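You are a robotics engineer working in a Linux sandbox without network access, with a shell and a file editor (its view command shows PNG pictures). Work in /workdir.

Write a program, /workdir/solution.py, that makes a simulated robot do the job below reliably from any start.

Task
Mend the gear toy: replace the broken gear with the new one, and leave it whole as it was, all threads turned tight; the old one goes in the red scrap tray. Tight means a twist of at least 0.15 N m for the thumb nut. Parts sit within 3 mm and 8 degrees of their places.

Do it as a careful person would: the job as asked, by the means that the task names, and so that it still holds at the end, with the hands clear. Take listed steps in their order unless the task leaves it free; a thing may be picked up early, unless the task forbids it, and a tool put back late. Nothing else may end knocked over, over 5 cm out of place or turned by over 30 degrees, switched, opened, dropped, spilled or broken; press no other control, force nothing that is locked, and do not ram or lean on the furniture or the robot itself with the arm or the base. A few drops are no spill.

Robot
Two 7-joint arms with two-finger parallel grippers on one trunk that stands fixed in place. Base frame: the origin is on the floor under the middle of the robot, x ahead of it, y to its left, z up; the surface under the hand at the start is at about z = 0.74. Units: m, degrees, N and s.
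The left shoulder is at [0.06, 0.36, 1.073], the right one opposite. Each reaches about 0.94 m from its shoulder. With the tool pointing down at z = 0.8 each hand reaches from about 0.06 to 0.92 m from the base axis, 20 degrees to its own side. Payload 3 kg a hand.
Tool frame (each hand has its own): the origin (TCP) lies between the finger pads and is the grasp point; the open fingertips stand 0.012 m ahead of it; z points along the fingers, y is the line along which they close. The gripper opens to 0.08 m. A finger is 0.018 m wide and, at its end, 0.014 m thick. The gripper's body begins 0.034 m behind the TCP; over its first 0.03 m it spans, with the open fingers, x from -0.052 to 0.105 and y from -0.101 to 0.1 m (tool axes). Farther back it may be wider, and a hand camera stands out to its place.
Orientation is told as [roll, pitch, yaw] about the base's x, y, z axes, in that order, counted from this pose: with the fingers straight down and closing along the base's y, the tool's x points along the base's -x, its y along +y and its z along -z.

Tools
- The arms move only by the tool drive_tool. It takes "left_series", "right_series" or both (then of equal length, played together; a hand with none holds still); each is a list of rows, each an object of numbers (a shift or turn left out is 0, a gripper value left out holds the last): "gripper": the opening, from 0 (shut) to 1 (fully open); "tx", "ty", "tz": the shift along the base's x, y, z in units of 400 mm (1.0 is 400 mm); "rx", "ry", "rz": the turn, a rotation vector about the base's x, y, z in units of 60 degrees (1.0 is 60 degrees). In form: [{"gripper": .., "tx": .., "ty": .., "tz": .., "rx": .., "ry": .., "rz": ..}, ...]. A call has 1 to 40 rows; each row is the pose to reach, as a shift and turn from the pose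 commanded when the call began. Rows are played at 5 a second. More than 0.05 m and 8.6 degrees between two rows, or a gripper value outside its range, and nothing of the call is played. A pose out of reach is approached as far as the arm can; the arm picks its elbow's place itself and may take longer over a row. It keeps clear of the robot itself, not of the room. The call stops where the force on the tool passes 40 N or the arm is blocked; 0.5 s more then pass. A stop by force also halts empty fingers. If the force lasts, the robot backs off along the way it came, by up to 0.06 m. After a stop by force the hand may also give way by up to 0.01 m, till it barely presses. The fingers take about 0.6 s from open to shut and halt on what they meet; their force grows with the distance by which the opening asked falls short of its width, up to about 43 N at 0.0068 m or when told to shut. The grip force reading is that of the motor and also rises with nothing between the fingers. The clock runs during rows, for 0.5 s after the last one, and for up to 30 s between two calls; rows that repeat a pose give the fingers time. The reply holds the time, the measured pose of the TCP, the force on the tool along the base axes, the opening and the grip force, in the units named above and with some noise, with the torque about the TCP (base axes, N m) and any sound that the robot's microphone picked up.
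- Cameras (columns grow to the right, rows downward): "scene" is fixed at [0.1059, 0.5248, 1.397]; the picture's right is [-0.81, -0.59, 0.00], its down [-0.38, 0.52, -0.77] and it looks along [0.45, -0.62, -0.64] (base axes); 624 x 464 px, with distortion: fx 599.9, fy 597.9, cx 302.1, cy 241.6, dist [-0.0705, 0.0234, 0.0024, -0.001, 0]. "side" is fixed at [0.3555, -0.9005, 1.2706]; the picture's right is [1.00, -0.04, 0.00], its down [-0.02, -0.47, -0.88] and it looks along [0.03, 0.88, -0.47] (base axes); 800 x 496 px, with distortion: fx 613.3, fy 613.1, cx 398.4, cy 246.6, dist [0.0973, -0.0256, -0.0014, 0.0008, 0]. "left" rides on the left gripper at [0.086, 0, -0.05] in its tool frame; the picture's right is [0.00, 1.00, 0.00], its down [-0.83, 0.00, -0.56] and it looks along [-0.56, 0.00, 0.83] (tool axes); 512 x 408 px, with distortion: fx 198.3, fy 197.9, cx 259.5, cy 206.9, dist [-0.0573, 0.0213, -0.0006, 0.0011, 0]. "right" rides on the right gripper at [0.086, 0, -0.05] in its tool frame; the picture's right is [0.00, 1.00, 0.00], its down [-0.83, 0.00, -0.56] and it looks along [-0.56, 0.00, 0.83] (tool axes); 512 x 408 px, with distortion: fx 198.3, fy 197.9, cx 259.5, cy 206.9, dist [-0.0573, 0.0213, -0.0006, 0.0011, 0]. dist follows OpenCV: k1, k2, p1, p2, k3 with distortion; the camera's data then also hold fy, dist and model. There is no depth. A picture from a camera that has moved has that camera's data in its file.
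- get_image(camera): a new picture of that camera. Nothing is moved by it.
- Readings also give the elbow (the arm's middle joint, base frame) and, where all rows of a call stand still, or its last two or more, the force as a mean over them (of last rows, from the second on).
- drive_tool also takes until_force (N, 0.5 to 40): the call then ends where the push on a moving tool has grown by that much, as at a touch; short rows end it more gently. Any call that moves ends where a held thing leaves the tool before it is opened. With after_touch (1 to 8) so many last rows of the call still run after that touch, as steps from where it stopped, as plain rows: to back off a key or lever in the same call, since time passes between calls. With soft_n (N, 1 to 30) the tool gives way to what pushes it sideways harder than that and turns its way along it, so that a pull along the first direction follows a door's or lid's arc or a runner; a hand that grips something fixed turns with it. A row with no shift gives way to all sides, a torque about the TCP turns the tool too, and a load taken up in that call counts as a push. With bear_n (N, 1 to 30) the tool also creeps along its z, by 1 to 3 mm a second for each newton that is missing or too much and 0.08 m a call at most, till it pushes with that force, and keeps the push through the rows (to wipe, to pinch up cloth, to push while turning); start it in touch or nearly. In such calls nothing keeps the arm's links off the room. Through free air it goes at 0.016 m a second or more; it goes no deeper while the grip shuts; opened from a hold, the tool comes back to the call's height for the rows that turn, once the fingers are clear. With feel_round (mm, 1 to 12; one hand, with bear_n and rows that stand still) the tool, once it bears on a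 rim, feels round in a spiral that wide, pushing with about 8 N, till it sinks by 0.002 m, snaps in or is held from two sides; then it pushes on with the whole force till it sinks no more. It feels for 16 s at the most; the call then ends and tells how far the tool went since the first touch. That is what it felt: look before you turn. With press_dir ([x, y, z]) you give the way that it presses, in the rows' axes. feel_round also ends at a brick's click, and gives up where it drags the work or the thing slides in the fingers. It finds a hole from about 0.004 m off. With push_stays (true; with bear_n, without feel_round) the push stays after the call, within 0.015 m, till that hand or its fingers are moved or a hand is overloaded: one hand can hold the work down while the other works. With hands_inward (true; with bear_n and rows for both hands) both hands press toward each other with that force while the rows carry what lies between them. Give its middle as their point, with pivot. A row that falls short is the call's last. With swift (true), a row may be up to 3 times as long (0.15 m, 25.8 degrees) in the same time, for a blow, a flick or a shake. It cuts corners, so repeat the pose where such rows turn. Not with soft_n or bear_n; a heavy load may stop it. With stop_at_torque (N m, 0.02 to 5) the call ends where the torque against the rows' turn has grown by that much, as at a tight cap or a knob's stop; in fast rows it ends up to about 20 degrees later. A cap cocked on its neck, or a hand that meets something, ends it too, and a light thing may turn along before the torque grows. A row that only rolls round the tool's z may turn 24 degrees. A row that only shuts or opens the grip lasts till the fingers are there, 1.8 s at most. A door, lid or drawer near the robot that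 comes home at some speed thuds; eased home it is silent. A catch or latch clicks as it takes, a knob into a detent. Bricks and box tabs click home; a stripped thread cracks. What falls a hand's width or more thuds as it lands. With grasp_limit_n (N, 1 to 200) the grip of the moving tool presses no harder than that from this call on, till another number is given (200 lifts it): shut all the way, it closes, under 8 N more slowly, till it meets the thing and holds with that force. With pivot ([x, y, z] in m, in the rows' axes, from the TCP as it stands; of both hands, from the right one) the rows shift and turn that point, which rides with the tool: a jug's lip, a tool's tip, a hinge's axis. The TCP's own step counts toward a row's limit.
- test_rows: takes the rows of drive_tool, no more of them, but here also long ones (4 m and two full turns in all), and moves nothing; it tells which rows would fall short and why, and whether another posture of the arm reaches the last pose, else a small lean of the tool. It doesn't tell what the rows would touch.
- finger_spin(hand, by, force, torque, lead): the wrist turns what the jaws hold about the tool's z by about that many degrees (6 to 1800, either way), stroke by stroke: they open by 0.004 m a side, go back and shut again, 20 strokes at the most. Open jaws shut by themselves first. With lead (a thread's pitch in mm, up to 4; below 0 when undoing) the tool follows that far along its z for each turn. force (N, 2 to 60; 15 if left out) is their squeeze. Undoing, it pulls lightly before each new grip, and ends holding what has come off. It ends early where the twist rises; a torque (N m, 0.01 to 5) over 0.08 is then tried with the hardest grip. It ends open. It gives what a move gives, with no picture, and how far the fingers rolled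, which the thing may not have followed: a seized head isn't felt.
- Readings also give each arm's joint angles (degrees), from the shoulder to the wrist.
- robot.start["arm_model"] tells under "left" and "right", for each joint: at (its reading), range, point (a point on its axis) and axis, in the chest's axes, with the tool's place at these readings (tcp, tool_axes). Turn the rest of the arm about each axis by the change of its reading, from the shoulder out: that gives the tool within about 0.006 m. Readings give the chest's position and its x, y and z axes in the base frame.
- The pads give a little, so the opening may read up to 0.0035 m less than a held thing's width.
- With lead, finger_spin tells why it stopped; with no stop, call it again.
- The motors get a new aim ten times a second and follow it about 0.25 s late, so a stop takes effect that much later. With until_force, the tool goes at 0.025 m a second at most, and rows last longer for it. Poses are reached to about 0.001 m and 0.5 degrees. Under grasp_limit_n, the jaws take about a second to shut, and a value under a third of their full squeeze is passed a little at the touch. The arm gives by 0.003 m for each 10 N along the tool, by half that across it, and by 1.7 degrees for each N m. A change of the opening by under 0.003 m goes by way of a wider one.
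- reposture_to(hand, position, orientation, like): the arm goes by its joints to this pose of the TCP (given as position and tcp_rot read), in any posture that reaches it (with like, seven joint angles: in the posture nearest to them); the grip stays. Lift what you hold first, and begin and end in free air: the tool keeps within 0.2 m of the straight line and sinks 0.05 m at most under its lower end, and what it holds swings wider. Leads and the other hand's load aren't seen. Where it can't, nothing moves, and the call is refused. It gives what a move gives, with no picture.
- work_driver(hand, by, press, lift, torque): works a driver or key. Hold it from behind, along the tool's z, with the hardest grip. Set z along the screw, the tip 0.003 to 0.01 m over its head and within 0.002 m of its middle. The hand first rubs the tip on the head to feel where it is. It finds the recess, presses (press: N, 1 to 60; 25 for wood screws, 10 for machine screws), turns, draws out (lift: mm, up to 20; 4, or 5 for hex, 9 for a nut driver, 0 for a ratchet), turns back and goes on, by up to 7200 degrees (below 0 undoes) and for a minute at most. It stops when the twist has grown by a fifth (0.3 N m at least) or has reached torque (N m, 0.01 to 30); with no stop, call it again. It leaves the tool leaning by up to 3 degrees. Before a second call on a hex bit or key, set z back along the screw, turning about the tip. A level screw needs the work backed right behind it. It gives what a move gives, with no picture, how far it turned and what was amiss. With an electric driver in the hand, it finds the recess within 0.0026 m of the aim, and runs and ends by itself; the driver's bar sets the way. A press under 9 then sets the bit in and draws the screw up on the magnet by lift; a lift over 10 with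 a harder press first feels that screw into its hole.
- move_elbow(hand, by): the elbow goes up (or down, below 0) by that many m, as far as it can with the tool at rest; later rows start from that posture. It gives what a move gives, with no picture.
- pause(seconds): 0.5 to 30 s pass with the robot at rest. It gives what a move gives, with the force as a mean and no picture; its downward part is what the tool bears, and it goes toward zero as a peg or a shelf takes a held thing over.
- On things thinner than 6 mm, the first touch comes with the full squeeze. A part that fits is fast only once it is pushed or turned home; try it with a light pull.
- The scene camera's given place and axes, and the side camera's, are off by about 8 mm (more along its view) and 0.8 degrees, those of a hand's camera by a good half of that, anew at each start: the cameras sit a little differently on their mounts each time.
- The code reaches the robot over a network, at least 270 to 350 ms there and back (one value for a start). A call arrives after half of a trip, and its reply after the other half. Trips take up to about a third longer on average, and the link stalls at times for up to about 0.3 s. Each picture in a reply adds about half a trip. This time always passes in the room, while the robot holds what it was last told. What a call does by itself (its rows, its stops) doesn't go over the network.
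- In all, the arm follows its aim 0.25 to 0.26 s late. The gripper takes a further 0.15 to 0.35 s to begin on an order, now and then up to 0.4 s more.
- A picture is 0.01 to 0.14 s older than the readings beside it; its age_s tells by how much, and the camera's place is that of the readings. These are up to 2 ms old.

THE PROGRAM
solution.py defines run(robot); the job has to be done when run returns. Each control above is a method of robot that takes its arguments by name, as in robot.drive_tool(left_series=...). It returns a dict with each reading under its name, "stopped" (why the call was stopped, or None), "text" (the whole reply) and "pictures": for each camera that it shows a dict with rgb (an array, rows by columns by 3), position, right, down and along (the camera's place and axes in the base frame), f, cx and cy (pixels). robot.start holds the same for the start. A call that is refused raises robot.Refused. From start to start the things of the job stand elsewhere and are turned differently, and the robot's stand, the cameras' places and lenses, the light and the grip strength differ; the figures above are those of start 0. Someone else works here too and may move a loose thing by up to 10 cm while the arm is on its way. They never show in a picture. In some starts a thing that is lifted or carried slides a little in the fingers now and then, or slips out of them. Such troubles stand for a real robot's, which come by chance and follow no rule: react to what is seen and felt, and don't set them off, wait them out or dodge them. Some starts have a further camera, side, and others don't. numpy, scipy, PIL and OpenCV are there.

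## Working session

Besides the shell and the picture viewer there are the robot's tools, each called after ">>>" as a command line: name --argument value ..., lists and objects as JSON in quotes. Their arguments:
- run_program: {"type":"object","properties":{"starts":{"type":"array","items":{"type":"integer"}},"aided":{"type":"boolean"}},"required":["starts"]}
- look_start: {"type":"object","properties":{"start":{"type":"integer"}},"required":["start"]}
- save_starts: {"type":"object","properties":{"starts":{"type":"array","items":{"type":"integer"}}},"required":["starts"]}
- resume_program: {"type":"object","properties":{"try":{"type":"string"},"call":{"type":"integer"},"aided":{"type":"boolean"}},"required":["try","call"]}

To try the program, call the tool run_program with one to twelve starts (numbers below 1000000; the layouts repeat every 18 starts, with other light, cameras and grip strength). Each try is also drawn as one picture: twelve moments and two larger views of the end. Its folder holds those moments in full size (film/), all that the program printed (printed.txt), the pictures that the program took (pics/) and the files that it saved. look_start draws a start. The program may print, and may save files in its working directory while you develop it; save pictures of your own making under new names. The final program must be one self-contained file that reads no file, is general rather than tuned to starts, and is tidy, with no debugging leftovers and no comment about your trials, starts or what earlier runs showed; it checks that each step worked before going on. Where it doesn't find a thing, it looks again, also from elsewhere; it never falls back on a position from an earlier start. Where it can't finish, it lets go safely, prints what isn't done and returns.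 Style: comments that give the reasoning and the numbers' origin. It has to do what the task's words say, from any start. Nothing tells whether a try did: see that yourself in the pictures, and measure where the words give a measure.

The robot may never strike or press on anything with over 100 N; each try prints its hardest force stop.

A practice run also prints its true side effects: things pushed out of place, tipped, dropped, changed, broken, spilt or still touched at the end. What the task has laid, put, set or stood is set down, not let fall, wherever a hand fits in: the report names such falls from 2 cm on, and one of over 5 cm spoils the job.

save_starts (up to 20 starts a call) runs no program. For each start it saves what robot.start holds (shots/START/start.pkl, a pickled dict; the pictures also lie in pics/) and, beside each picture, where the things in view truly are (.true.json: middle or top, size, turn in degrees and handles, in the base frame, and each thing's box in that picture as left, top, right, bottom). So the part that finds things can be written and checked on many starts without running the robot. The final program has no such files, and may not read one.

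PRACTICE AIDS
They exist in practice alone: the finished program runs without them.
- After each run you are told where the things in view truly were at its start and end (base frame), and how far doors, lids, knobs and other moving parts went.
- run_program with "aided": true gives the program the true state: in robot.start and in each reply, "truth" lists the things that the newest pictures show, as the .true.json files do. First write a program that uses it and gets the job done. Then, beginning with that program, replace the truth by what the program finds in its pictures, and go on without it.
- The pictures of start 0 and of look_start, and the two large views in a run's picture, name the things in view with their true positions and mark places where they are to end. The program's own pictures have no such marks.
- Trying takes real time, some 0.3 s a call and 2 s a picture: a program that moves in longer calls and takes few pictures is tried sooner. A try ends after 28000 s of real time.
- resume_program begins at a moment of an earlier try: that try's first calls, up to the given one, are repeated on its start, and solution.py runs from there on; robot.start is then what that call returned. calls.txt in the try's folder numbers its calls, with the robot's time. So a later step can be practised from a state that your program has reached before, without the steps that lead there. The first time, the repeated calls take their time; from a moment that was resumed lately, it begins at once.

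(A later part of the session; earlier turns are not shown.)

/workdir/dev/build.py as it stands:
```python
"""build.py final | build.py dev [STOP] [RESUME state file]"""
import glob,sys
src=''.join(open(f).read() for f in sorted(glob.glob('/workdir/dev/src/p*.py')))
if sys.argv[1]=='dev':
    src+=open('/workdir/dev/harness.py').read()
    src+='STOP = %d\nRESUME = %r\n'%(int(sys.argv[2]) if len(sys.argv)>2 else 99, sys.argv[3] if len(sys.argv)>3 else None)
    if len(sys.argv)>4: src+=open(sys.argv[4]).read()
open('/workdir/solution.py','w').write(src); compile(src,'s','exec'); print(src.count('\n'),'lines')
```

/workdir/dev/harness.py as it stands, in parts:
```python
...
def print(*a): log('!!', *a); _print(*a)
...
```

```bash
cd /workdir; for s in 19 32; do echo "== $s"; grep -E 'DRAG|lie cover|40 N|!!' runs/062_start$s/log.txt | cut -c1-220 | tail -22; done
```

```text
== 19
   DRAG (498.0 -99.7 749.0 y-121.5 t0.0)
   lie cover -> 0.82 (499.0 -100.6 749.0 y-121.5 t0.0) down True sure True near (527.8 -117.9 749.0 y-121.5 t0.0) TRUE [0.499, -0.101] y-121.0 t180 z[0.749, 0.76]
   DRAG (499.0 -100.6 749.0 y-121.5 t0.0)
   lie cover -> 0.81 (499.8 -100.3 749.0 y-121.7 t0.0) down True sure True near (528.9 -118.9 749.0 y-121.5 t0.0) TRUE [0.5, -0.1] y-122.0 t180 z[0.749, 0.76]
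   DRAG (499.8 -100.3 749.0 y-121.7 t0.0)
   lie cover -> 0.72 (500.0 -100.6 749.1 y-122.1 t3.0) down True sure False near (529.5 -118.7 749.0 y-121.7 t0.0) TRUE [0.5, -0.101] y-122.0 t180 z[0.749, 0.76]
!! Trying again: the left hand met something on its way down.
   DRAG (500.4 -101.1 749.7 y-122.1 t3.0)
   lie cover -> 0.64 (501.3 -100.9 749.0 y-122.2 t0.0) down True sure True near (530.0 -119.7 751.5 y-122.1 t3.0) TRUE [0.501, -0.101] y-122.0 t180 z[0.749, 0.76]
   DRAG (501.3 -100.9 749.0 y-122.2 t0.0)
   lie cover -> 0.65 (503.2 -102.2 749.0 y-121.9 t0.0) down True sure True near (530.9 -119.6 749.0 y-122.2 t0.0) TRUE [0.503, -0.102] y-122.0 t180 z[0.749, 0.76]
   DRAG (503.2 -102.2 749.0 y-121.9 t0.0)
   lie cover -> 0.48 (504.1 -102.2 748.6 y-121.4 t3.5) down True sure False near (532.9 -120.7 749.0 y-121.9 t0.0) TRUE [0.504, -0.102] y-122.0 t180 z[0.749, 0.76]
!! Trying again: the right hand met something on its way down.
   DRAG (503.2 -104.3 749.3 y-121.4 t3.5)
   lie cover -> 0.63 (504.6 -102.6 749.0 y-121.4 t0.0) down True sure True near (533.0 -122.6 751.4 y-121.4 t3.5) TRUE [0.504, -0.102] y-122.0 t180 z[0.749, 0.76]
   DRAG (504.6 -102.6 749.0 y-121.4 t0.0)
   lie cover -> 0.63 (504.4 -102.4 749.0 y-121.4 t0.0) down True sure True near (534.4 -120.8 749.0 y-121.4 t0.0) TRUE [0.504, -0.102] y-122.0 t180 z[0.749, 0.76]
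   DRAG (504.4 -102.4 749.0 y-121.4 t0.0)
   lie cover -> 0.53 (504.8 -102.7 749.3 y-121.4 t2.9) down True sure False near (534.3 -120.7 749.0 y-121.4 t0.0) TRUE [0.504, -0.102] y-122.0 t180 z[0.749, 0.76]
!! GAVE UP the left hand met something on its way down
!! DONE 1012.1 real 1143 cpu 106 mem 246
== 32
#377 815s r x14 [0.4481, -0.1563, 0.7861] [0.0, 0.1, -169.1] w 0.0142 F [0.4, -0.1, 0.0] Tz 0.01 j [-14, 24, 34, 145, -132, 133] {'until_force': 2} ['stopped in row 7 (right hand): the force on the tool passed its limit 
   lie cover -> 0.69 (448.1 -155.6 758.5 y-79.2 t19.2) down True sure False near (481.3 -149.5 746.8 y-79.2 t19.3) TRUE [0.45, -0.155] y-79.0 t159 z[0.749, 0.778]
   DRAG (448.1 -155.6 758.5 y-79.2 t19.2)
   lie cover -> 0.76 (447.5 -155.8 758.1 y-79.1 t18.6) down True sure False near (480.6 -149.4 747.0 y-79.2 t19.2) TRUE [0.449, -0.156] y-79.0 t159 z[0.749, 0.778]
   DRAG (447.5 -155.8 758.1 y-79.1 t18.6)
   lie cover -> 0.70 (446.7 -155.8 758.3 y-79.2 t19.4) down True sure False near (480.0 -149.6 746.9 y-79.1 t18.6) TRUE [0.449, -0.156] y-79.0 t159 z[0.749, 0.778]
!! Trying again: the right hand met something on its way down.
   DRAG (447.3 -156.1 759.0 y-79.2 t19.4)
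   lie cover -> 0.69 (444.8 -156.0 758.2 y-79.3 t19.0) down True sure False near (479.7 -149.9 747.4 y-79.2 t19.4) TRUE [0.447, -0.156] y-79.0 t159 z[0.749, 0.778]
   DRAG (444.8 -156.0 758.2 y-79.3 t19.0)
   lie cover -> 0.64 (443.8 -156.4 758.1 y-79.4 t19.4) down True sure False near (477.3 -149.9 746.8 y-79.3 t19.0) TRUE [0.446, -0.156] y-79.0 t159 z[0.749, 0.778]
   DRAG (443.8 -156.4 758.1 y-79.4 t19.4)
   lie cover -> 0.62 (443.0 -156.4 758.4 y-79.5 t19.2) down True sure False near (476.3 -150.3 746.5 y-79.4 t19.4) TRUE [0.445, -0.156] y-79.0 t159 z[0.749, 0.778]
!! Trying again: the left hand met something on its way down.
   DRAG (442.5 -154.9 757.8 y-79.5 t19.2)
   lie cover -> 0.69 (442.4 -157.0 758.2 y-79.6 t18.7) down True sure False near (475.0 -148.9 746.3 y-79.5 t19.2) TRUE [0.444, -0.157] y-79.0 t159 z[0.749, 0.778]
   DRAG (442.4 -157.0 758.2 y-79.6 t18.7)
   lie cover -> 0.73 (441.8 -156.9 757.9 y-79.5 t18.3) down True sure False near (475.1 -151.0 747.0 y-79.6 t18.7) TRUE [0.443, -0.157] y-79.0 t159 z[0.749, 0.778]
   DRAG (441.8 -156.9 757.9 y-79.5 t18.3)
   lie cover -> 0.74 (440.3 -156.8 757.7 y-79.6 t18.1) down True sure False near (474.5 -150.8 746.9 y-79.5 t18.3) TRUE [0.442, -0.157] y-79.0 t159 z[0.749, 0.778]
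!! GAVE UP the right hand met something on its way down
!! DONE 1104.4 real 1223 cpu 115 mem 246
```

```bash
cd /workdir; grep -n "def shove" -A95 dev/src/p6_bench.py
```

```text
516:    def shove(self, cover):
517-        """Move the fallen cover sideways with shut fingers, to the side that has more room.
518-
519-        If it leans steeply they topple it from behind; else they draw it by a rib or by friction.
520-        """
521-        obstacles = self.obstacles(but=cover)
522-        flat = level(place(cover.pose), heading(cover.pose))
523-
524-        def crowding(side):
525-            there = flat @ shift(y=0.04 * side)
526-            near = np.abs(carried(inverse(there), obstacles.data)[:, :2]) < [0.11, 0.06]
527-            return near.all(1).sum() if there[0, 3] > self.table.front + 0.02 else np.inf
528-
529-        side = min((-1, 1), key=crowding)
530-        start, way = raised(flat, 0.012), 0.05 * side * cover.pose[:3, 1]
531-        if tilt(cover.pose) > 40:
532-            # Its upper edge is up to 20 mm behind its middle; the fingertips reach 14 mm below it.
533-            height = carried(cover.pose, cover.skin)[:, 2].max() - flat[2, 3] - 0.002
534-            start, way = flat @ shift(0, -0.034 * side, height), 0.07 * side * flat[:3, 1]
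535-        poses = [start @ tool_pose((x, 0, 0), yaw)
536-                 for x in (0, -0.02, 0.02, -0.04, 0.04) for yaw in (-90, 90)]
537-        cost, hand, pose = cheapest(
538-            (sum(self.awkwardness(hand, shift(*way * share) @ pose, 0, obstacles)
539-                 for share in (0, 0.3)) + 50 * apart(pose, start), hand, pose)
540-            for hand, pose in itertools.product(self.hands, poses))
541-        if np.isinf(cost):
542-            raise Trouble("no hand can reach the cover")
543-        hand.shut(CARRY_FORCE)
544-        self.travel(hand, raised(pose, 0.025))
545-        hand.push_down(0.025, 2)
546-        hand.rise(-MM if cover.face_down else 2 * MM)
547-        hand.glide(shift(*way) @ hand.pose, 0.004, until_force=5)
548-        hand.rise(HOVER)
549-        if not self.examine(cover, shift(*0.7 * way) @ cover.pose):
550-            raise Missing(cover)
551-
552-    def pick_up(self, part, targets=()):
553-        """Get a loose part into a hand, if possible one that can take it to one of the targets."""
554-        # A fallen cover may lean against the toy's shafts, or lie close along its base.
555-        for _ in range(3):
556-            if part is self.cover and part.carrier is None and self.hemmed_in(part):
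557-                self.shove(part)
558-        if not isinstance(part.carrier, Hand):
559-            hand, grip = self.best_grip(part, targets)
560-            self.lift(hand, part, grip)
561-        return part.carrier
562-
563-    def pick_up_for(self, part, targets):
564-        """Get a part upright into a hand; gives the hand and the target that it can reach best."""
565-        for _ in range(3):
566-            hand = self.pick_up(part, targets)
567-            grip = inverse(part.local)
568-            cost, target = self.best_target(hand, part, grip, targets, self.obstacles())
569-            if np.isfinite(cost) and part.held_upright(grip):
570-                return hand, target
571-            self.park(part)
572-        raise Trouble(f"no grip takes the {part.name} where it has to go")
573-
574-    def set_down(self, hand, part, pose, carrier=None):
575-        """Lower a part from over a pose until it stands, let go, and see that it stays upright."""
576-        goal = pose @ inverse(part.local)
577-        hand.glide(raised(goal, 0.005), 0.005, until_force=3)
578-        touched = hand.push_down(0.02, 2)
579-        if not touched or hand.pose[2, 3] > goal[2, 3] + 0.008:
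580-            hand.rise(0.03)
581-            self.table.rule_out(pose)
582-            raise Bump(f"the {part.name} found no footing")
583-        floor = carried(pose, part.skin)[:, 2].min() if tilt(pose) > 1 else pose[2, 3]
584-        yaw = tool_yaw(hand.pose) - tool_yaw(inverse(part.local))
585-        part.put(level((*place(part.pose)[:2], floor), yaw), carrier)
586-        hand.open(part.opening)
587-        hand.back_off(HOVER)
588-        if not self.measure(hand.look(), part):
589-            raise Missing(part)
590-
591-    def cover_move(self):
592-        """How best to take the cover off, as (cost, its place on the mat, hand, grip).
593-
594-        It is too long to turn far, so the grip has to suit the place.
595-        """
596-        cover, choices = self.cover, []
597-        for hand, grip in itertools.product(self.hands, map(cover.grip_pose, cover.grip_turns)):
598-            start = cover.pose @ grip
599-            if np.isfinite(hand.strain(start)):
600-                cost, pose = self.parking(hand, cover, grip)
601-                cost += hand.strain(start) + self.effort(hand, hand.pose, start)
602-                choices.append((cost, pose, hand, grip))
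603-        return cheapest(choices)
604-
605-    def cover_lane(self):
606-        """While the cover is still to come off, the stretch of mat that it will be carried over."""
607-        cost, *move = self.cover_move() if self.cover.carrier is self.toy else (np.inf,)
608-        if np.isinf(cost):
609-            return []
610-        start = level((*place(self.cover.pose)[:2], MAT), heading(self.cover.pose))
611-        return list(np.linspace(*(carried(pose, self.cover.skin) for pose in (start, move[0])), 8))
```

```bash
cd /workdir; python3 dev/build.py final; cp solution.py dev/final_063.py; wc solution.py; awk 'length>100' solution.py | wc -l; grep -n -m2 -A9 'DRAG' runs/062_start19/log.txt | cut -c1-300 | head -24; echo; grep -n -m1 -A9 'DRAG (448.1' runs/062_start32/log.txt | cut -c1-300
```

```text
2178 lines
  2178  13066 107520 solution.py
0
258:   DRAG (523.7 -59.7 749.0 y-121.6 t0.0)
259-#224 514s r x2 [0.5221, -0.0581, 0.864] [-0.3, 0.2, -167.1] w 0.0 F [0.04, 0.1, -0.05] Tz -0.03 j [-13, 28, 45, 126, -138, 133] {'grasp_limit_n': 25} 
260-#225 516s r x7 [0.5184, -0.0672, 0.8644] [0.1, -0.2, 58.1] w 0.0 F [0.6, -0.3, 0.0] Tz 0.0 j [10, 20, 22, 129, -17, 135]  
261-#226 519s r x10 [0.5134, -0.0793, 0.786] [0.2, -0.3, -31.4] w 0.0 F [0.5, -0.8, 0.5] Tz 0.02 j [26, 28, 5, 130, 68, 131]  
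262-#227 522s r x14 [0.5135, -0.0769, 0.7653] [0.2, -0.3, -31.4] w 0.0 F [0.6, -0.2, -0.2] Tz -0.01 j [27, 31, 4, 128, 68, 130] {'until_force': 2} ["stopped in row 13 (right hand): the force on the tool changed by as much as was asked; the commanded pose now lies on the row's line, as far along as t
263-#228 524s r x2 [0.5137, -0.0769, 0.7662] [0.2, -0.3, -31.4] w 0.0 F [-0.7, -1.0, 0.6] Tz 0.0 j [27, 31, 4, 128, 68, 130]  
264-#229 527s r x14 [0.4715, -0.0515, 0.7668] [0.2, -0.3, -31.4] w 0.0 F [0.0, -1.1, -0.8] Tz 0.01 j [32, 29, 4, 133, 74, 131] {'until_force': 5} 
265-#230 529s r x4 [0.4717, -0.0506, 0.8118] [0.2, -0.3, -31.4] w 0.0 F [-0.3, 0.3, -0.2] Tz -0.01 j [31, 22, 6, 134, 72, 134]  
266-#231 531s r x7 [0.4928, -0.0408, 0.8632] [0.1, 0.1, -33.8] w 0.08 F [-0.1, -0.8, 1.0] Tz 0.01 j [30, 18, 6, 130, 72, 135]  
267-#232 pic32 right
--
304:   DRAG (551.2 -132.8 787.9 y-123.2 t51.4)
305-#261 590s r x2 [0.5501, -0.1335, 0.8648] [0.2, 0.0, -175.2] w 0.0 F [-0.01, -0.18, -0.12] Tz 0.01 j [-18, 24, 41, 128, -141, 134] {'grasp_limit_n': 25} 
306-#262 592s r x7 [0.5912, -0.1337, 0.8379] [0.0, -0.1, 147.1] w 0.0 F [0.1, -0.4, 0.3] Tz 0.03 j [-8, 30, 31, 120, -107, 131]  
307-#263 596s r x14 [0.5913, -0.1342, 0.8132] [0.0, -0.1, 147.1] w 0.0 F [-0.7, 0.6, -0.1] Tz 0.01 j [-6, 33, 29, 120, -105, 130] {'until_force': 2} 
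308-#264 597s r x2 [0.591, -0.1343, 0.8142] [0.0, -0.1, 147.1] w 0.0 F [0.0, -0.4, 0.8] Tz -0.02 j [-7, 33, 29, 120, -106, 130]  
309-#265 602s r x19 [0.5326, -0.096, 0.815] [0.0, -0.1, 147.1] w 0.0 F [0.4, -0.1, -0.7] Tz 0.03 j [-3, 29, 30, 127, -98, 132] {'until_force': 5} 
310-#266 604s r x4 [0.5326, -0.0968, 0.8602] [0.0, -0.1, 147.1] w 0.0 F [-0.2, -1.1, -0.1] Tz 0.0 j [-7, 22, 35, 128, -102, 134]  
311-#267 606s r x7 [0.5099, -0.1052, 0.8639] [-0.1, -0.3, -170.7] w 0.0801 F [-0.7, -0.9, 0.0] Tz 0.0 j [-16, 21, 44, 133, -142, 135]  
312-#268 pic40 right
313-#269 609s r x10 [0.5114, -0.1057, 0.8642] [-0.2, 0.1, 74.4] w 0.0801 F [0.0, -0.5, -0.1] Tz 0.02 j [4, 16, 24, 134, -36, 136]  

464:   DRAG (448.1 -155.6 758.5 y-79.2 t19.2)
465-#387 834s r x2 [0.4823, -0.1498, 0.8638] [0.0, -0.1, -43.6] w 0.0002 F [0.02, -0.12, -0.07] Tz -0.03 j [9, 10, 17, 143, 74, 137] {'grasp_limit_n': 25} 
466-#388 836s r x7 [0.4642, -0.153, 0.8638] [0.0, 0.1, 97.5] w 0.0002 F [-0.1, 0.0, -0.6] Tz -0.01 j [-5, 8, 31, 146, -64, 138]  
467-#389 839s r x10 [0.4465, -0.1564, 0.7948] [0.2, 0.2, -169.4] w 0.0002 F [-0.2, -0.4, 0.0] Tz 0.04 j [-11, 21, 32, 146, -136, 134]  
468-#390 842s r x14 [0.447, -0.1552, 0.7864] [0.1, 0.2, -169.4] w 0.0002 F [0.1, -0.1, -0.4] Tz 0.02 j [-9, 22, 30, 146, -135, 134] {'until_force': 2} ["stopped in row 7 (right hand): the force on the tool changed by as much as was asked; the commanded pose now lies on the row's line, as far along a
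469-#391 843s r x2 [0.4475, -0.1556, 0.7858] [0.1, 0.2, -169.4] w 0.0002 F [-0.4, 1.4, 2.3] Tz 0.0 j [-9, 23, 30, 146, -135, 133]  
470-#392 844s r x14 [0.4474, -0.1566, 0.786] [0.2, 0.2, -169.4] w 0.0002 F [0.0, 0.2, 0.3] Tz 0.01 j [-9, 23, 30, 146, -135, 133] {'until_force': 5} ["stopped in row 2 (right hand): the force on the tool changed by as much as was asked; the commanded pose now lies on the row's line, as far along as 
471-#393 846s r x4 [0.4486, -0.1571, 0.8277] [0.1, 0.3, -169.4] w 0.0002 F [-0.3, -0.3, -0.5] Tz 0.01 j [-17, 15, 40, 148, -144, 136]  
472-#394 847s r x5 [0.4799, -0.1488, 0.8654] [-0.1, -0.1, -173.1] w 0.08 F [-0.1, 0.6, 0.4] Tz 0.02 j [-21, 13, 46, 143, -147, 137]  
473-#395 pic77 right
```

```bash
cd /workdir; for s in 19 32; do grep -E 'limit of 40|40 N|passed its limit' runs/062_start$s/log.txt | grep -v "until_force" | cut -c1-330 | head -3; done; grep -n "def glide" -A32 dev/src/p4_hand.py; grep -n "def push_down" -A22 dev/src/p4_hand.py; grep -n "def hemmed_in" -A16 dev/src/p6_bench.py
```

```text
187:    def glide(self, goal, step=STEP, **options):
188-        """Go straight to a pose nearby; gives why it was stopped, or None."""
189-        way, swing = place(goal) - place(self.pose), turn_between(self.pose, goal)
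190-        count = int(max(np.linalg.norm(way) / step, np.linalg.norm(swing) / self.SWING)) + 1
191-        shares = [(k + 1) / count for k in range(count)] + [1]
192-        return self.drive([row(way * share, swing * share) for share in shares], **options)
193-
194-    def rise(self, height, step=0.02, **options):
195-        return self.glide(raised(self.pose, height), step, **options)
196-
197-    def approach(self, goal):
198-        """Come to a pose along the fingers.
199-
200-        Friction leaves each move up to 1 mm off, so the last stretch is taken in short moves
201-        that each correct the one before.
202-        """
203-        for distance in (0.008, 0.003, 0, 0):
204-            left = place(inverse(goal) @ self.pose)
205-            if np.linalg.norm(left) < 0.45 * MM:
206-                break
207-            if -left[2] > distance - 2 * MM or distance == 0:
208-                stopped = self.glide(backed(goal, distance), 0.005, until_force=6)
209-                if stopped and np.linalg.norm(place(self.pose) - place(goal)) < 1.5 * MM:
210-                    break  # fingertips that reach down to the mat may just touch it
211-                if stopped:
212-                    self.failed.append((goal, 0.025))
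213-                    self.back_off(0.03)
214-                    raise Bump(f"the {self.side} hand met something on its way down")
215-
216-    def back_off(self, distance):
217-        self.glide(backed(self.pose, distance), 0.02)
218-
219-    def push_down(self, depth, force):
219:    def push_down(self, depth, force):
220-        """Go down slowly by this much at the most; tells whether the force was met."""
221-        return bool(self.rise(-depth, 0.002, until_force=force))
222-
223-    def bear(self, rows, force, **options):
224-        """Play rows while pressing down with a force."""
225-        self.drive(rows, bear_n=force, press_dir=[0, 0, -1], **options)
226-
227-    def circle(self, radius):
228-        """Press down lightly and slide out to a circle, once round it and back to the middle."""
229-        self.bear([row(carried(turn(z=45 * k), (radius * min(k / 3, 1, (16 - k) / 3), 0, 0)))
230-                   for k in range(1, 17)], 5)
231-
232-    def open(self, opening):
233-        self.drive([row(opening=opening)])
234-
235-    def shut(self, force):
236-        self.drive([row(opening=0), row()], grasp_limit_n=force)
237-
238-
510:    def hemmed_in(self, part):
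511-        """Whether each grip on a part would bring the hand within about 3 mm of something."""
512-        obstacles = self.obstacles(but=part)
513-        return all(self.awkwardness(hand, part.pose @ grip, width + SLACK, obstacles) > 12
514-                   for (grip, width), hand in itertools.product(part.grips(), self.hands))
515-
516-    def shove(self, cover):
517-        """Move the fallen cover sideways with shut fingers, to the side that has more room.
518-
519-        If it leans steeply they topple it from behind; else they draw it by a rib or by friction.
520-        """
521-        obstacles = self.obstacles(but=cover)
522-        flat = level(place(cover.pose), heading(cover.pose))
523-
524-        def crowding(side):
525-            there = flat @ shift(y=0.04 * side)
526-            near = np.abs(carried(inverse(there), obstacles.data)[:, :2]) < [0.11, 0.06]
```

```bash
cd /workdir; grep -m1 -A7 'DRAG (499.0 -100.6' runs/062_start19/log.txt | cut -c1-420; grep -m1 -A7 'DRAG (501.3' runs/062_start19/log.txt | cut -c1-420 | sed -n 4,7p; grep -h 'passed its limit' runs/062_start19/log.txt runs/062_start32/log.txt | cut -c1-480
```

```text
   DRAG (499.0 -100.6 749.0 y-121.5 t0.0)
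#317 723s r x2 [0.528, -0.1176, 0.8634] [0.1, 0.0, -172.9] w 0.0002 F [-0.06, -0.01, -0.04] Tz 0.0 j [-25, 26, 51, 130, -136, 133] {'grasp_limit_n': 25} 
#318 725s r x8 [0.5079, -0.1174, 0.8635] [0.3, -0.1, 33.5] w 0.0002 F [0.0, 0.5, 0.2] Tz 0.03 j [2, 16, 26, 136, 4, 136]  
#319 728s r x9 [0.4882, -0.1189, 0.7856] [0.0, -0.1, -31.4] w 0.0002 F [-0.1, -0.1, -0.7] Tz 0.0 j [14, 24, 12, 137, 72, 133]  
#320 730s r x14 [0.4881, -0.1181, 0.7721] [0.0, -0.1, -31.4] w 0.0002 F [-0.1, -0.6, 0.2] Tz -0.02 j [16, 26, 11, 137, 73, 132] {'until_force': 2} ["stopped in row 9 (right hand): the force on the tool changed by as much as was asked; the commanded pose now lies on the row's line, as far along as the tool got"]
#321 732s r x2 [0.4882, -0.1177, 0.7721] [0.0, -0.1, -31.4] w 0.0002 F [-0.1, -2.0, 2.6] Tz 0.04 j [16, 26, 11, 137, 73, 132]  
#322 733s r x14 [0.4892, -0.1186, 0.7724] [0.0, -0.1, -31.4] w 0.0002 F [-0.6, 0.0, 0.9] Tz -0.03 j [16, 26, 11, 136, 73, 132] {'until_force': 5} ["stopped in row 3 (right hand): the force on the tool changed by as much as was asked; the commanded pose now lies on the row's line, as far along as the tool got"]
#323 735s r x4 [0.4901, -0.1182, 0.8153] [0.0, -0.1, -31.4] w 0.0002 F [-0.4, 0.2, 0.6] Tz 0.0 j [13, 20, 15, 138, 70, 134]  
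#368 848s r x9 [0.5023, -0.1, 0.787] [0.2, 0.1, -32.3] w 0.0002 F [0.7, -0.3, 0.1] Tz 0.01 j [-78, -65, 111, 127, 15, 118]  
#369 850s r x14 [0.5013, -0.1002, 0.7723] [0.2, 0.1, -32.3] w 0.0002 F [-0.4, 0.0, 0.2] Tz 0.0 j [-79, -66, 113, 126, 14, 117] {'until_force': 2} ["stopped in row 9 (right hand): the force on the tool changed by as much as was asked; the commanded pose now lies on the row's line, as far along as the tool got"]
#370 852s r x2 [0.5021, -0.1006, 0.7722] [0.2, 0.2, -32.3] w 0.0002 F [-1.7, 1.4, 3.6] Tz -0.02 j [-79, -66, 113, 126, 14, 118]  
#371 853s r x14 [0.5061, -0.1044, 0.7721] [0.2, 0.1, -32.4] w 0.0005 F [-0.1, -1.4, 3.6] Tz -0.01 j [-80, -66, 113, 126, 14, 117] {'until_force': 5} ["stopped in row 3 (right hand): the force on the tool changed by as much as was asked; the commanded pose now lies on the row's line, as far along as the tool got"]
#290 657s r x14 [0.5039, -0.1041, 0.7722] [-0.1, 0.0, -31.4] w 0.0 F [-0.9, 1.2, 0.5] Tz 0.02 j [24, 28, 5, 133, 66, 131] {'until_force': 5} ['stopped in row 4 (right hand): the force on the tool passed its limit at 40 N (the readings are from after the stop); the commanded pose is now the measured one']
#377 815s r x14 [0.4481, -0.1563, 0.7861] [0.0, 0.1, -169.1] w 0.0142 F [0.4, -0.1, 0.0] Tz 0.01 j [-14, 24, 34, 145, -132, 133] {'until_force': 2} ['stopped in row 7 (right hand): the force on the tool passed its limit at 40 N (the readings are from after the stop); the commanded pose is now the measured one']
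```

```bash
cd /workdir; grep -n "^class Cover" -A75 dev/src/p2_shapes.py dev/src/p5_room.py | cut -d- -f3- | cut -c1-110 | head -110; grep -n "def awkwardness" -A22 dev/src/*.py | cut -d- -f3-; grep -n "BASE\b\|BASE_" dev/src/p2_shapes.py | head -8
```

```text
dev/src/p5_room.py:124:class Cover(Part):
    """The cover. Lying face down, on its ribs, it counts as a standing part of another shape."""

    OVER = shift(z=0.011) @ turn(x=180)  # swaps its faces
    SHAPES = {False: COVER, True: moved(COVER, OVER)}

    def __init__(self):
        super().__init__("cover", COVER, 180, shift(z=0.041), 18, 13.5, False)
        self.face_down, self.face_sure = False, True

    def set_face(self, down):
        self.face_down, self.shape = down, self.SHAPES[down]
        self.skin = skin(solids_of(self.shape), 4 * MM)

    def grips(self):
        """Anywhere along its ribs; if it lies aslant, the fingers need only follow part way.

        With each of these rolls and steps back, both fingertips still reach 3 mm down its sides.
        """
        rolls = [(roll, 0) for roll in (0, -7, 7, -14, 14)] + [(roll, 0.003) for roll in (0, -7, 7)]
        for x, yaw, (roll, back) in itertools.product((0, -0.02, 0.02, -0.04, 0.04), (0, 180),
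                                                      rolls):
            middle = shift(x, 0, self.grip - PAD) @ turn(x=roll)
            yield middle @ tool_pose((0, 0, PAD + back), yaw), self.width


class Table:
    """The mat and the things round it that are no part of the job, as seen from above."""

    def __init__(self, views, toy, hidden):
        mat = from_above(views, "mat", MAT, hidden)
        wood = from_above(views, "wood", TABLE, hidden)
        seen = np.isfinite(mat) & np.isfinite(wood)
        bare = cv2.morphologyEx(np.uint8(seen & (mat > 0.5)), cv2.MORPH_OPEN, np.ones((5, 5)))
        # The floor may have the same hue; the mat is the patch that surrounds the toy.
        labels = cv2.connectedComponents(bare, connectivity=4)[1]
        nearby = labels[(labels > 0) & cells_near(toy, 0.15)]
        if len(nearby) * CELL ** 2 < 0.005:
            raise Trouble("the repair mat isn't in sight")
        bare = np.uint8(labels == np.bincount(nearby).argmax())
        self.mat = cv2.fillConvexPoly(np.zeros_like(bare), cv2.convexHull(cv2.findNonZero(bare)), 1)
        self.front = CELLS[self.mat > 0, 0].min()  # what falls near it may roll off the table
        # Loose things are looked for on the mat and as far off it as they may be moved.
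        off_mat = distances_to(self.mat)
        self.area = off_mat < 0.1
        self.heights = np.where(off_mat < 0.004, MAT, TABLE)
        # Parts are set down 10 mm or more from the mat's edge and from whatever else is on it.
        free = cv2.morphologyEx(bare | (self.mat & ~seen), cv2.MORPH_CLOSE, np.ones((5, 5)))
        self.free = distances_to(1 - free) > 0.01
        # What hides the table beyond the mat may be as tall as the leaflet, 0.27 m.
        beyond = CELLS[..., 0] > CELLS[self.mat > 0, 0].mean()
        other = np.uint8(seen & beyond & (wood < 0.15) & (mat < 0.3) & (off_mat > 0.008))
        other = cv2.morphologyEx(other, cv2.MORPH_OPEN, np.ones((9, 9)))
        rim = (other > cv2.erode(other, np.ones((3, 3)))) & (off_mat < 0.2)
        self.others = np.array([(x, y, z) for x, y in CELLS[rim][::2]
                                for z in np.arange(TABLE, TABLE + 0.27, 0.008)]).reshape(-1, 3)

    def room(self, obstacles):
        """For each cell, how far it is from the obstacles; below 0 where the mat isn't free."""
        taken = np.zeros(CELLS.shape[:2], bool)
        taken[cells_of(obstacles)] = True
        return np.where(self.free, distances_to(taken), -1)

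    def below(self, points):
        """How far the lowest of the points is below the mat or the table."""
        return float((self.heights[cells_of(points)] - points[:, 2]).max())

    def rule_out(self, pose):
        self.free &= ~cells_near(pose, 0.02)


dev/src/p6_bench.py:385:    def awkwardness(self, hand, pose, opening, obstacles):
        """How hard a pose is to come to and how tight; infinite if it can't be taken."""
        strain = max(hand.strain(pose), hand.strain(backed(pose, HOVER)))
        if np.isinf(strain):
            return strain
        points = carried(pose, hand_skin(round(opening / MM)))
        room, below = clearance(obstacles, points, 0.02), self.table.below(points)
        if below > 3 * MM:
            return np.inf
        clash = max(0.004 - room, 2 * (below - MM), 0)
        return strain + ((0.02 - room) / 0.006) ** 2 + (clash / MM) ** 2

    def effort(self, hand, start, goal):
        """A small cost for the way between two poses, to choose among equals."""
        return apart(start, goal) + abs(hand.wrist(start) - hand.wrist(goal)) / 600

    def best_grip(self, part, targets=()):
        """The hand, and its pose in the part's frame, that best suit the part and a target."""
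        obstacles = self.obstacles(but=part)
        choices = []
        for (grip, width), hand in itertools.product(part.grips(), self.hands):
            start = part.pose @ grip
            cost = (self.awkwardness(hand, start, width + SLACK, obstacles)
69:BASE = [("green", [slab(209.3, 99.2, 3.8, [(1.1, -0.3), (0, 2.4), (0, 14), (1.1, 16.7),
```

```bash
cd /workdir; cat dev/vv.py | head -60; cat dev/x_cdrop2.py; grep -n "def clearance" -A28 dev/src/*.py | cut -d- -f3-
```

```text
# load all sources and the views of a run
import glob,pickle,json,os,time
for _f in sorted(glob.glob('/workdir/dev/src/p*.py')): exec(open(_f).read())
_vt=open('/workdir/dev/vt.py').read()
exec(_vt[_vt.index('def overlay'):])
def recs(run,start):
    out=[]
    with open(f'/workdir/runs/{run:03d}_start{start}/views.pkl','rb') as f:
        while True:
            try: out.append(pickle.load(f))
            except EOFError: break
    if out and 'tcp' not in out[0]:
        import re
        last={}
        for l in open(f'/workdir/runs/{run:03d}_start{start}/log.txt'):
            m=re.match(r'#\d+ (?:\d+s|reposture) ([lr])\w* (?:x\d+ )?(\[.*?\])',l)
            if m: last[m[1]]=np.array(eval(m[2]))
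            m=re.match(r'#\d+ pic(\d+) ([lr])',l)
            if m: r=out[int(m[1])]; r['old']=place(camera_of(r['pic'])@inverse(NOMINAL_MOUNT))-r['offset']; r['tcp']=last.get(m[2],r['old'])
    return out
def views(run,start,which=None):
    out=[]
    for i,r in enumerate(recs(run,start)):
        if which is not None and i not in which: out.append(None); continue
        v=View(dict(r['pic'],rgb=cv2.imdecode(r['jpg'],1)),r['tcp'],r['mount'],r['opening'],r.get('cast'))
        v.truth=r['truth']; v.belief=r['belief']; v.side=r['side']; v.name=f"{run}/{start}/{i}{r['side'][0]}"; out.append(v)
    return out
def bgr(v,gain=1): 
    im=np.clip(v.rgb[...,::-1]*gain,0,255).astype(np.uint8).copy(); cv2.putText(im,v.name,(4,14),0,0.5,(0,255,255),1); return im
class Dummy:
    def __init__(s,run,start): s.start=pickle.load(open(f'/workdir/runs/{run:03d}_start{start}/start.pkl','rb'))
def job_at(run,start,step=None):
    j=Job(Dummy(run,start))
    if step is not None:
        h=open('/workdir/dev/harness.py').read(); exec(h[h.index('def _all(j)'):],globals())
        _restore(j,pickle.load(open(f'/workdir/runs/{run:03d}_start{start}/state{step:02d}.pkl','rb'))[1])
    return j
def believe(j,v):
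    """set the job's things as they were believed when the view was taken"""
    pool=[j.toy,j.tray]+j.parts; used=[]
    for h in j.hands:
        if h.side==v.side:
            j.hands[0].readings[h.side+'_position']=place(v.tool); j.hands[0].readings[h.side+'_tcp_rot']=Rotation.from_matrix((v.tool@FINGERS_DOWN)[:3,:3]).as_euler('xyz',degrees=True)
    for (n,i),(T,c) in v.belief.items():
        t=next(t for t in pool if t.name==n and t not in used); used.append(t)
        t.put(T,{'toy':j.toy,'scrap tray':j.tray,'left':j.hands[0],'right':j.hands[1],None:None}[c])
    return j
def true(v,name): return [t for t in v.truth if t['name']==name]
def true_toy(v):
    a,b=[np.array(t['centre']) for t in true(v,'thumb nut')]; t=true(v,'gear toy base')[0]
    y=np.degrees(np.arctan2(*(b-a)[1::-1])); y=t['yaw']+wrap(y-t['yaw'],180)
    c=(a+b+np.array(t['centre']))/3
    return level((c[0],c[1],MAT),(y+t['yaw'])/2)
exec(_vt[_vt.index('def offset_of'):_vt.index('ST15=')])
def true_toy(v):
    """least squares over all parts that sit in the toy"""
    t=true(v,'gear toy base')
    if not t or t[0]['tilt']>0: return None
    t=t[0]; c=np.array(t['centre'][:2]); d=np.array([np.cos(np.radians(t['yaw'])),np.sin(np.radians(t['yaw']))]); U=[0];P=[c]
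    for n,us in (('crank gear',[-.042]),('flower gear',[.042]),('thumb nut',[-.084,.084]),('new gear',[0]),('gear cover',[0])):
def _lc(s, a, r, pre):
    if pre is None: _SH.clear(); return 1
    log('   lie', a[1].name, '-> %.2f' % r[0], _p(r[1]), 'down', a[1].face_down, 'sure', a[1].face_sure, 'near', _p(a[2]), _truth(a[1].name, place(a[2])))
_wrap(Bench, 'lie_of_cover', _lc)
def _dr(s, a, r, pre):
    if pre is None: log('   DRAG', _p(a[0].pose))
_wrap(Bench, 'shove', _dr)
class _Dropped(Exception): pass
_PLAN = []; _lower = Job.lower_on
def _lower2(s, hand, part, *a):
    if part is not s.cover or not _PLAN or hand.readings['clock'] > 700: return _lower(s, hand, part, *a)
    off, z, along, yaw = _PLAN.pop(0); side = np.sign(s.toy.pose[0, 1]) * (1 if s.toy.pose[0, 3] < 0.45 else -1)
    goal = s.toy.pose @ level((along, side * off, z), yaw) @ inverse(part.local)
    hand.glide(shift(z=max(0, MAT + 0.085 - part.pose[2, 3])) @ hand.pose); hand.glide(raised(goal, 0.085 - z)); hand.glide(goal)
    hand.open(0.075); hand.rise(0.04); hand.shut(25); hand.drive([row()])
    log('DROP', off, _p(part.pose), 'toy', _p(s.toy.pose)); raise _Dropped()
Job.lower_on = _lower2
def HOOK(job, index):
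    if index == 5:
        rng = np.random.default_rng(int(job.toy.pose[0, 3] * 1e6)); u = rng.uniform
        steep = lambda: (u(0.011, 0.022), 0.072, u(-0.03, 0.03), u(-3, 3))
        tight = lambda: (u(0.079, 0.085), 0.035, u(-0.03, 0.03), u(-1, 1))
        _PLAN.extend([steep(), tight(), steep(), steep()] if rng.random() < 0.7 else [tight(), steep(), steep(), steep()])
        cost, *move = job.cover_move(); job.lift(move[1], job.cover, move[2])
        while True:
            log('== 8 fit call', _N[0])
            try: job.attempt(job.fit_cover); break
            except _Dropped: job.clear_hands()
            except Trouble as e: print('GAVE UP', e); return True
        job.nearest_hand(place(job.cover.pose)).look()
        log('RESULT', _truth('cover', place(job.cover.pose))); return True
TRIES = 4
dev/src/p5_room.py:32:def clearance(obstacles, points, enough):
    """How near the points come to the obstacles, counted up to what is enough."""
    return float(min(obstacles.query(points, distance_upper_bound=enough)[0].min(), enough))


class Thing:
    """Something that lies by itself or rides on a carrier: the toy, the tray or a hand."""

    def __init__(self, name, shape, period):
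        self.name, self.shape = name, shape
        self.period = period  # it looks the same when turned by this much; 0 if it is round
        # How far a fit may move it, in mm and degrees: on a level surface, and freely.
        self.sliding = (30, 30, 0, 0, 0, 30 if period else 0)
        self.tumbling = (30, 30, 30, 30, 30, 30 if period else 0)
        self.carrier, self.local = None, None
        self.skin = skin(solids_of(shape), 4 * MM)

    @property
    def pose(self):
        return self.carrier.pose @ self.local if self.carrier else self.local

    def shape_at(self, pose):
        """Its shape with the layers in the order in which they hide each other from above."""
        return self.shape[::-1 if tilt(pose) > 100 else 1]

    def put(self, pose, carrier=None):
        self.carrier, self.local = carrier, inverse(carrier.pose) @ pose if carrier else pose
```

```bash
cd /workdir; sed -n 62,100p dev/src/p2_shapes.py | cut -c1-110; grep -n "def hand_skin" -B22 -A14 dev/src/*.py | cut -d- -f3- | cut -c1-110; ls runs/062_start19 runs/062_start32 | tr '\n' ' '; sed -n 495,510p dev/src/p6_bench.py
```

```text
def big_gear(colour):
    return [(colour, toothed(16, 20.1, 26.3, (2.24, 1.61, 0.72)) + [rod(8.6, 0, 20)])]


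# A shape lists (colour, solids) from the bottom up, so that later ones hide earlier ones.
BASE = [("green", [slab(209.3, 99.2, 3.8, [(1.1, -0.3), (0, 2.4), (0, 14), (1.1, 16.7),
                                           (3.8, 17.8)])]),
        (None, [solid for x in (-84, 84) for solid in (rod(9, 17, 41, x), rod(3, 41, 56, x))])]
COVER = [("clear", [block([-100, 100], [-26.7, 26.7], [0, 4])]
          + [block([-55, 55], [side * 24.2, side * 26.7], [0, 11]) for side in (-1, 1)])]
NUT = [("black", [lathe([(9.5, 0.4), (12.65, 3), (12.65, 13.2)])])]
CRANK = [("red", [rod(10.7, 0.4, 25.6), block([0, 31.4], [-6.5, 6.5], [20.5, 25])]),
         ("yellow", [lathe([(6, 25.5), (7.45, 37), (7.15, 41.5), (5, 44)], 25)])]
FLOWER = [("pink", [rod(7, 0, 21)] + around(ellipsoid([13.2, 13.6, 4.7], [21.5, 0, 21]), 5)),
          ("yellow", [lathe([(10.4, 23.2), (10.6, 31.6), (10.3, 35.4), (8.4, 37.6)])])]
TRAY = [("red", [block([-58, 58], [-48, 48], [0, 4])]
         + [block([-58, 58], [side * 46, side * 49], [0, 24]) for side in (-1, 1)]
         + [block([side * 56, side * 59], [-48, 48], [0, 24]) for side in (-1, 1)])]


def pads(opening):
    """The black finger pads in the tool frame: a block each, with a round boss inside."""
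    half = opening / MM / 2
    boss = lathe([(6.4, half), (7.5, half + 1.85)], y=6)[:, [0, 2, 1]]
    pad = block([-10.7, 8.4], [half + 0.85, half + 9.45], [-4.2, 9.95])
    return [("black", [solid * [1, side, 1] for solid in (pad, boss) for side in (-1, 1)])]


def finger_solids(opening):
    """Pads and links in the tool frame, a little larger than they are."""
    half = opening / MM / 2
    solids = []
    for side in (-1, 1):
        pad = block([-10, 10], [side * (half - 0.5), side * (half + 16)], [-12, 13.5])
        link = np.vstack([block([-11, 11], [side * (half + 4), side * (half + 17)], [-4]),
                          block([-20, 20], [side * (half + 10), side * (half + 50)], [-34])])
        solids += [pad, link]
MAT = TABLE + 9 * MM  # the repair mat's top, found by touch
PAD = 6 * MM  # the middles of the finger pads lie this far ahead of the TCP
SLACK = 16 * MM  # how much wider than a part the fingers open for it


def skin(solids, spacing):
    """Points about this far apart all over the solids."""
    points = []
    for solid in solids:
        for a, b, c in solid[ConvexHull(solid).simplices]:
            count = int(max(np.linalg.norm([b - a, c - b, a - c], axis=1)) / spacing) + 1
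            i, j = np.tril_indices(count + 1)
            points.append(a + np.outer(i / count, b - a) + np.outer(j / count, c - b))
    points = np.vstack(points)
    return points[np.unique(np.round(points / spacing), axis=0, return_index=True)[1]]


# The gripper's body as the task gives it, with 3 mm to spare, and the wrist above it.
BODY_SKIN = skin([block([-55, 108], [-101, 101], [-64, -31]), rod(55, -200, -64)], 9 * MM)


@functools.lru_cache(maxsize=None)
dev/src/p5_room.py:28:def hand_skin(opening_mm):
    return np.vstack([BODY_SKIN, skin(finger_solids(opening_mm * MM), 5 * MM)])


def clearance(obstacles, points, enough):
    """How near the points come to the obstacles, counted up to what is enough."""
    return float(min(obstacles.query(points, distance_upper_bound=enough)[0].min(), enough))


class Thing:
    """Something that lies by itself or rides on a carrier: the toy, the tray or a hand."""

    def __init__(self, name, shape, period):
        self.name, self.shape = name, shape
        self.period = period  # it looks the same when turned by this much; 0 if it is round
runs/062_start19: calls.txt film film.png log.txt pics printed.txt solution.py start.pkl state00.pkl state01.pkl state02.pkl state03.pkl state04.pkl views.pkl  runs/062_start32: calls.txt film film.png log.txt pics printed.txt solution.py start.pkl state00.pkl state01.pkl state02.pkl state03.pkl state04.pkl views.pkl         return self.take(hand, part, force, grip)

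    def lift(self, hand, part, grip):
        """Take a loose part and lift it straight off; if it drags the toy along, put it back."""
        local = self.reach_for(hand, part, grip)
        start, before = hand.pose, (part.carrier, part.local)
        part.carrier, part.local = hand, local
        # A part that only rubs on its shafts comes on, as the hand gives way at each stop.
        for _ in range(4):
            if not hand.glide(raised(start, part.entry + 0.006), 0.005, until_force=3):
                return
        hand.glide(start, 0.005, until_force=8)
        part.carrier, part.local = before
        raise Trouble(f"the {part.name} didn't come up")

    def hemmed_in(self, part):
```

```bash
cd /workdir; grep -nE '^ *(31[6-9]|32[0-3])\b' runs/062_start19/calls.txt | cut -c1-160; grep -n "def drive" -A26 dev/src/p4_hand.py | cut -d- -f2-; grep -n "^def row" -A12 dev/src/p4_hand.py | cut -d- -f2-
cat > solution.py <<'EOF'
import numpy as np
def run(robot):
    def show(tag, r):
        print(tag, r['clock'], r['right_position'], r['right_force'], r['stopped'], flush=True)
    def rows(way, n): return [dict(zip(('tx','ty','tz'), np.array(way)*(k+1)/n/0.4)) for k in range(n)]
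    show('start', dict(robot.start, stopped=None))
    show('down', robot.drive_tool(right_series=rows((0,0,-0.025),13), until_force=2))
    d = np.array([0.853,-0.522,0])
    r = robot.drive_tool(right_series=rows(0.05*d,25), bear_n=2, press_dir=[0,0,-1]); show('drag', r); print(r['text'][:600])
    show('up', robot.drive_tool(right_series=rows((0,0,0.05),3)))
EOF
```

```text
316:316 715.1 s get_image
317:317 722.6 s drive_tool
318:318 725.1 s drive_tool
319:319 727.8 s drive_tool
320:320 730.5 s drive_tool
321:321 731.7 s drive_tool
322:322 733.0 s drive_tool
323:323 734.6 s drive_tool
110:    def drive(self, rows, **options):
        """Play rows; gives why they were stopped, or None."""
        try:
            reply = self.robot.drive_tool(**{f"{self.side}_series": rows}, **options)
        except self.robot.Refused as refusal:
            raise Trouble(f"the {self.side} arm refused a move: {refusal}") from refusal
        self.readings.update(reply)
        self.snapped |= "snap" in reply["text"]
        if "gripper" in rows[0]:
            self.squeezing = "grasp_limit_n" in options
        if "left the tool" in (reply["stopped"] or ""):
            raise Trouble(f"something slipped out of the {self.side} hand")
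        return reply["stopped"]

    def route(self, goal, height, turn_at, step=STEP, fineness=1):
        """Legs of poses: up to a height, round the shoulder to over the goal and down to it.

        The hand turns on the spot, at the share turn_at of the way, and never through the
        wrist's stop. It stands upright for a long turn, as a plain roll may be three times as fast.
        """
        def state(pose):
            lean = inverse(level(place(pose), tool_yaw(pose))) @ pose @ FINGERS_DOWN
            return np.r_[self.polar(place(pose)), pose[2, 3], self.wrist(pose),
                         turn_between(np.eye(4), lean)]

        def pose_of(values):
            point = self.point_at(*values[:3])
21:def row(step=(0, 0, 0), swing=(0, 0, 0), opening=None):
    """One row of drive_tool, in its units of 0.4 m, 60 degrees and the full 0.08 m opening."""
    values = dict(zip(("tx", "ty", "tz", "rx", "ry", "rz"),
                      np.r_[np.divide(step, 0.4), np.divide(swing, 60)].tolist()))
    return values if opening is None else dict(values, gripper=min(opening / 0.08, 1.0))


class Hand:
    STEP, SWING, ROLL = 0.042, 8.0, 23.5  # a little under what a row may shift, turn and roll
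    HUB = 0.207  # from the TCP back to where the wrist's axes meet
    WRIST_MIDDLE, WRIST_ROOM = -45, 141  # the last joint, kept 23 degrees off both its ends

    def __init__(self, robot, side, readings):
```

>>> resume_program --try "062_start19" --call 319

```text
start 19: the program ran to its end; ended at 738 s after 3 calls; force stops 1, the hardest at 40 N; side effects: none; picture: runs/063_start19/film.png
truly, at the start (base frame, m): gear toy base middle [0.578, -0.124, 0.777], turned -123.0 degrees; crank gear middle [0.601, -0.088, 0.788], turned -108.0 degrees; flower gear middle [0.556, -0.159, 0.788], turned -108.0 degrees; new gear middle [0.673, -0.373, 0.759], turned -139.0 degrees; gear cover middle [0.578, -0.124, 0.795], turned -123.0 degrees; thumb nut middle [0.624, -0.053, 0.801], turned -123.0 degrees; thumb nut middle [0.533, -0.194, 0.801], turned -123.0 degrees; crank middle [0.598, -0.099, 0.819], turned -108.0 degrees; flower wheel middle [0.555, -0.161, 0.816], turned -108.0 degrees; broken gear middle [0.581, -0.125, 0.778], turned -123.0 degrees; scrap top [0.695, 0.162, 0.753], turned -89.0 degrees; red scrap tray middle [0.695, 0.162, 0.761], turned -89.0 degrees; repair board middle [0.618, -0.109, 0.744], turned -89.0 degrees; tennis ball middle [0.676, 0.407, 0.777], turned 58.0 degrees; white odds dish middle [0.676, 0.407, 0.751], turned -121.0 degrees
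truly, at the end (base frame, m): gear toy base middle [0.602, -0.133, 0.777], turned -114.0 degrees; crank gear middle [0.62, -0.095, 0.788], turned -99.0 degrees; flower gear middle [0.585, -0.171, 0.788], turned -100.0 degrees; new gear middle [0.673, -0.373, 0.759], turned -139.0 degrees; gear cover middle [0.501, -0.101, 0.754], turned -122.0 degrees; thumb nut middle [0.602, 0.113, 0.756], turned -10.0 degrees; thumb nut middle [0.714, -0.299, 0.756], turned -12.0 degrees; crank middle [0.538, 0.049, 0.765], turned -68.0 degrees; flower wheel middle [0.55, -0.39, 0.768], turned -108.0 degrees; broken gear middle [0.605, -0.135, 0.778], turned -114.0 degrees; scrap top [0.696, 0.162, 0.753], turned -89.0 degrees; repair board middle [0.618, -0.109, 0.744], turned -89.0 degrees; tennis ball middle [0.676, 0.407, 0.777], turned 58.0 degrees; red scrap tray middle [0.696, 0.162, 0.761], turned -89.0 degrees; white odds dish middle [0.676, 0.407, 0.751], turned -121.0 degrees; gear toy leaflet middle [0.928, -0.127, 0.873], turned -86.0 degrees
start 727.8 [0.4883, -0.1189, 0.7854] [0.3, 0.3, 0.2] None
down 730.4 [0.4886, -0.1183, 0.7723] [0.4, 0.4, -0.1] stopped in row 9 (right hand): the force on the tool changed by as much as was asked; the commanded pose now lies on the row's line, as far along as the tool got
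drag 736.2 [0.53, -0.1437, 0.7741] [-3.3, 0.2, 2.0] None
clock: 736.2
left_position: [0.4404, 0.5382, 1.0072]
left_tcp_rot: [0.1, 0.1, 51.7]
left_force: [0.3, 0.3, -0.2]
left_ft_torque: [-0.02, 0.0, 0.02]
left_grip_width: 0.0372
left_grip_force: 0.1
left_joint angles: [-9.6, -17.7, -15.4, 147.2, -6.1, 50.2, 31.3]
left_elbow: [0.0341, 0.3785, 1.3983]
right_position: [0.53, -0.1437, 0.7741]
right_tcp_rot: [0.0, 0.0, -31.4]
right_force: [-3.3, 0.2, 2.0]
right_ft_torque: [0.05, 0.06, 0.04]
right_grip_width: 0.0
right_grip_force: 0.0
right_joint angles: [11.3, 28.6, 11.4, 131.8, -15.4, 20.8, 67.1]
right_elbow: [0.2738, -0.3002, 1.3129]
right joints allow
up 737.7 [0.5307, -0.1443, 0.823] [-0.2, 0.0, -0.1] None
```

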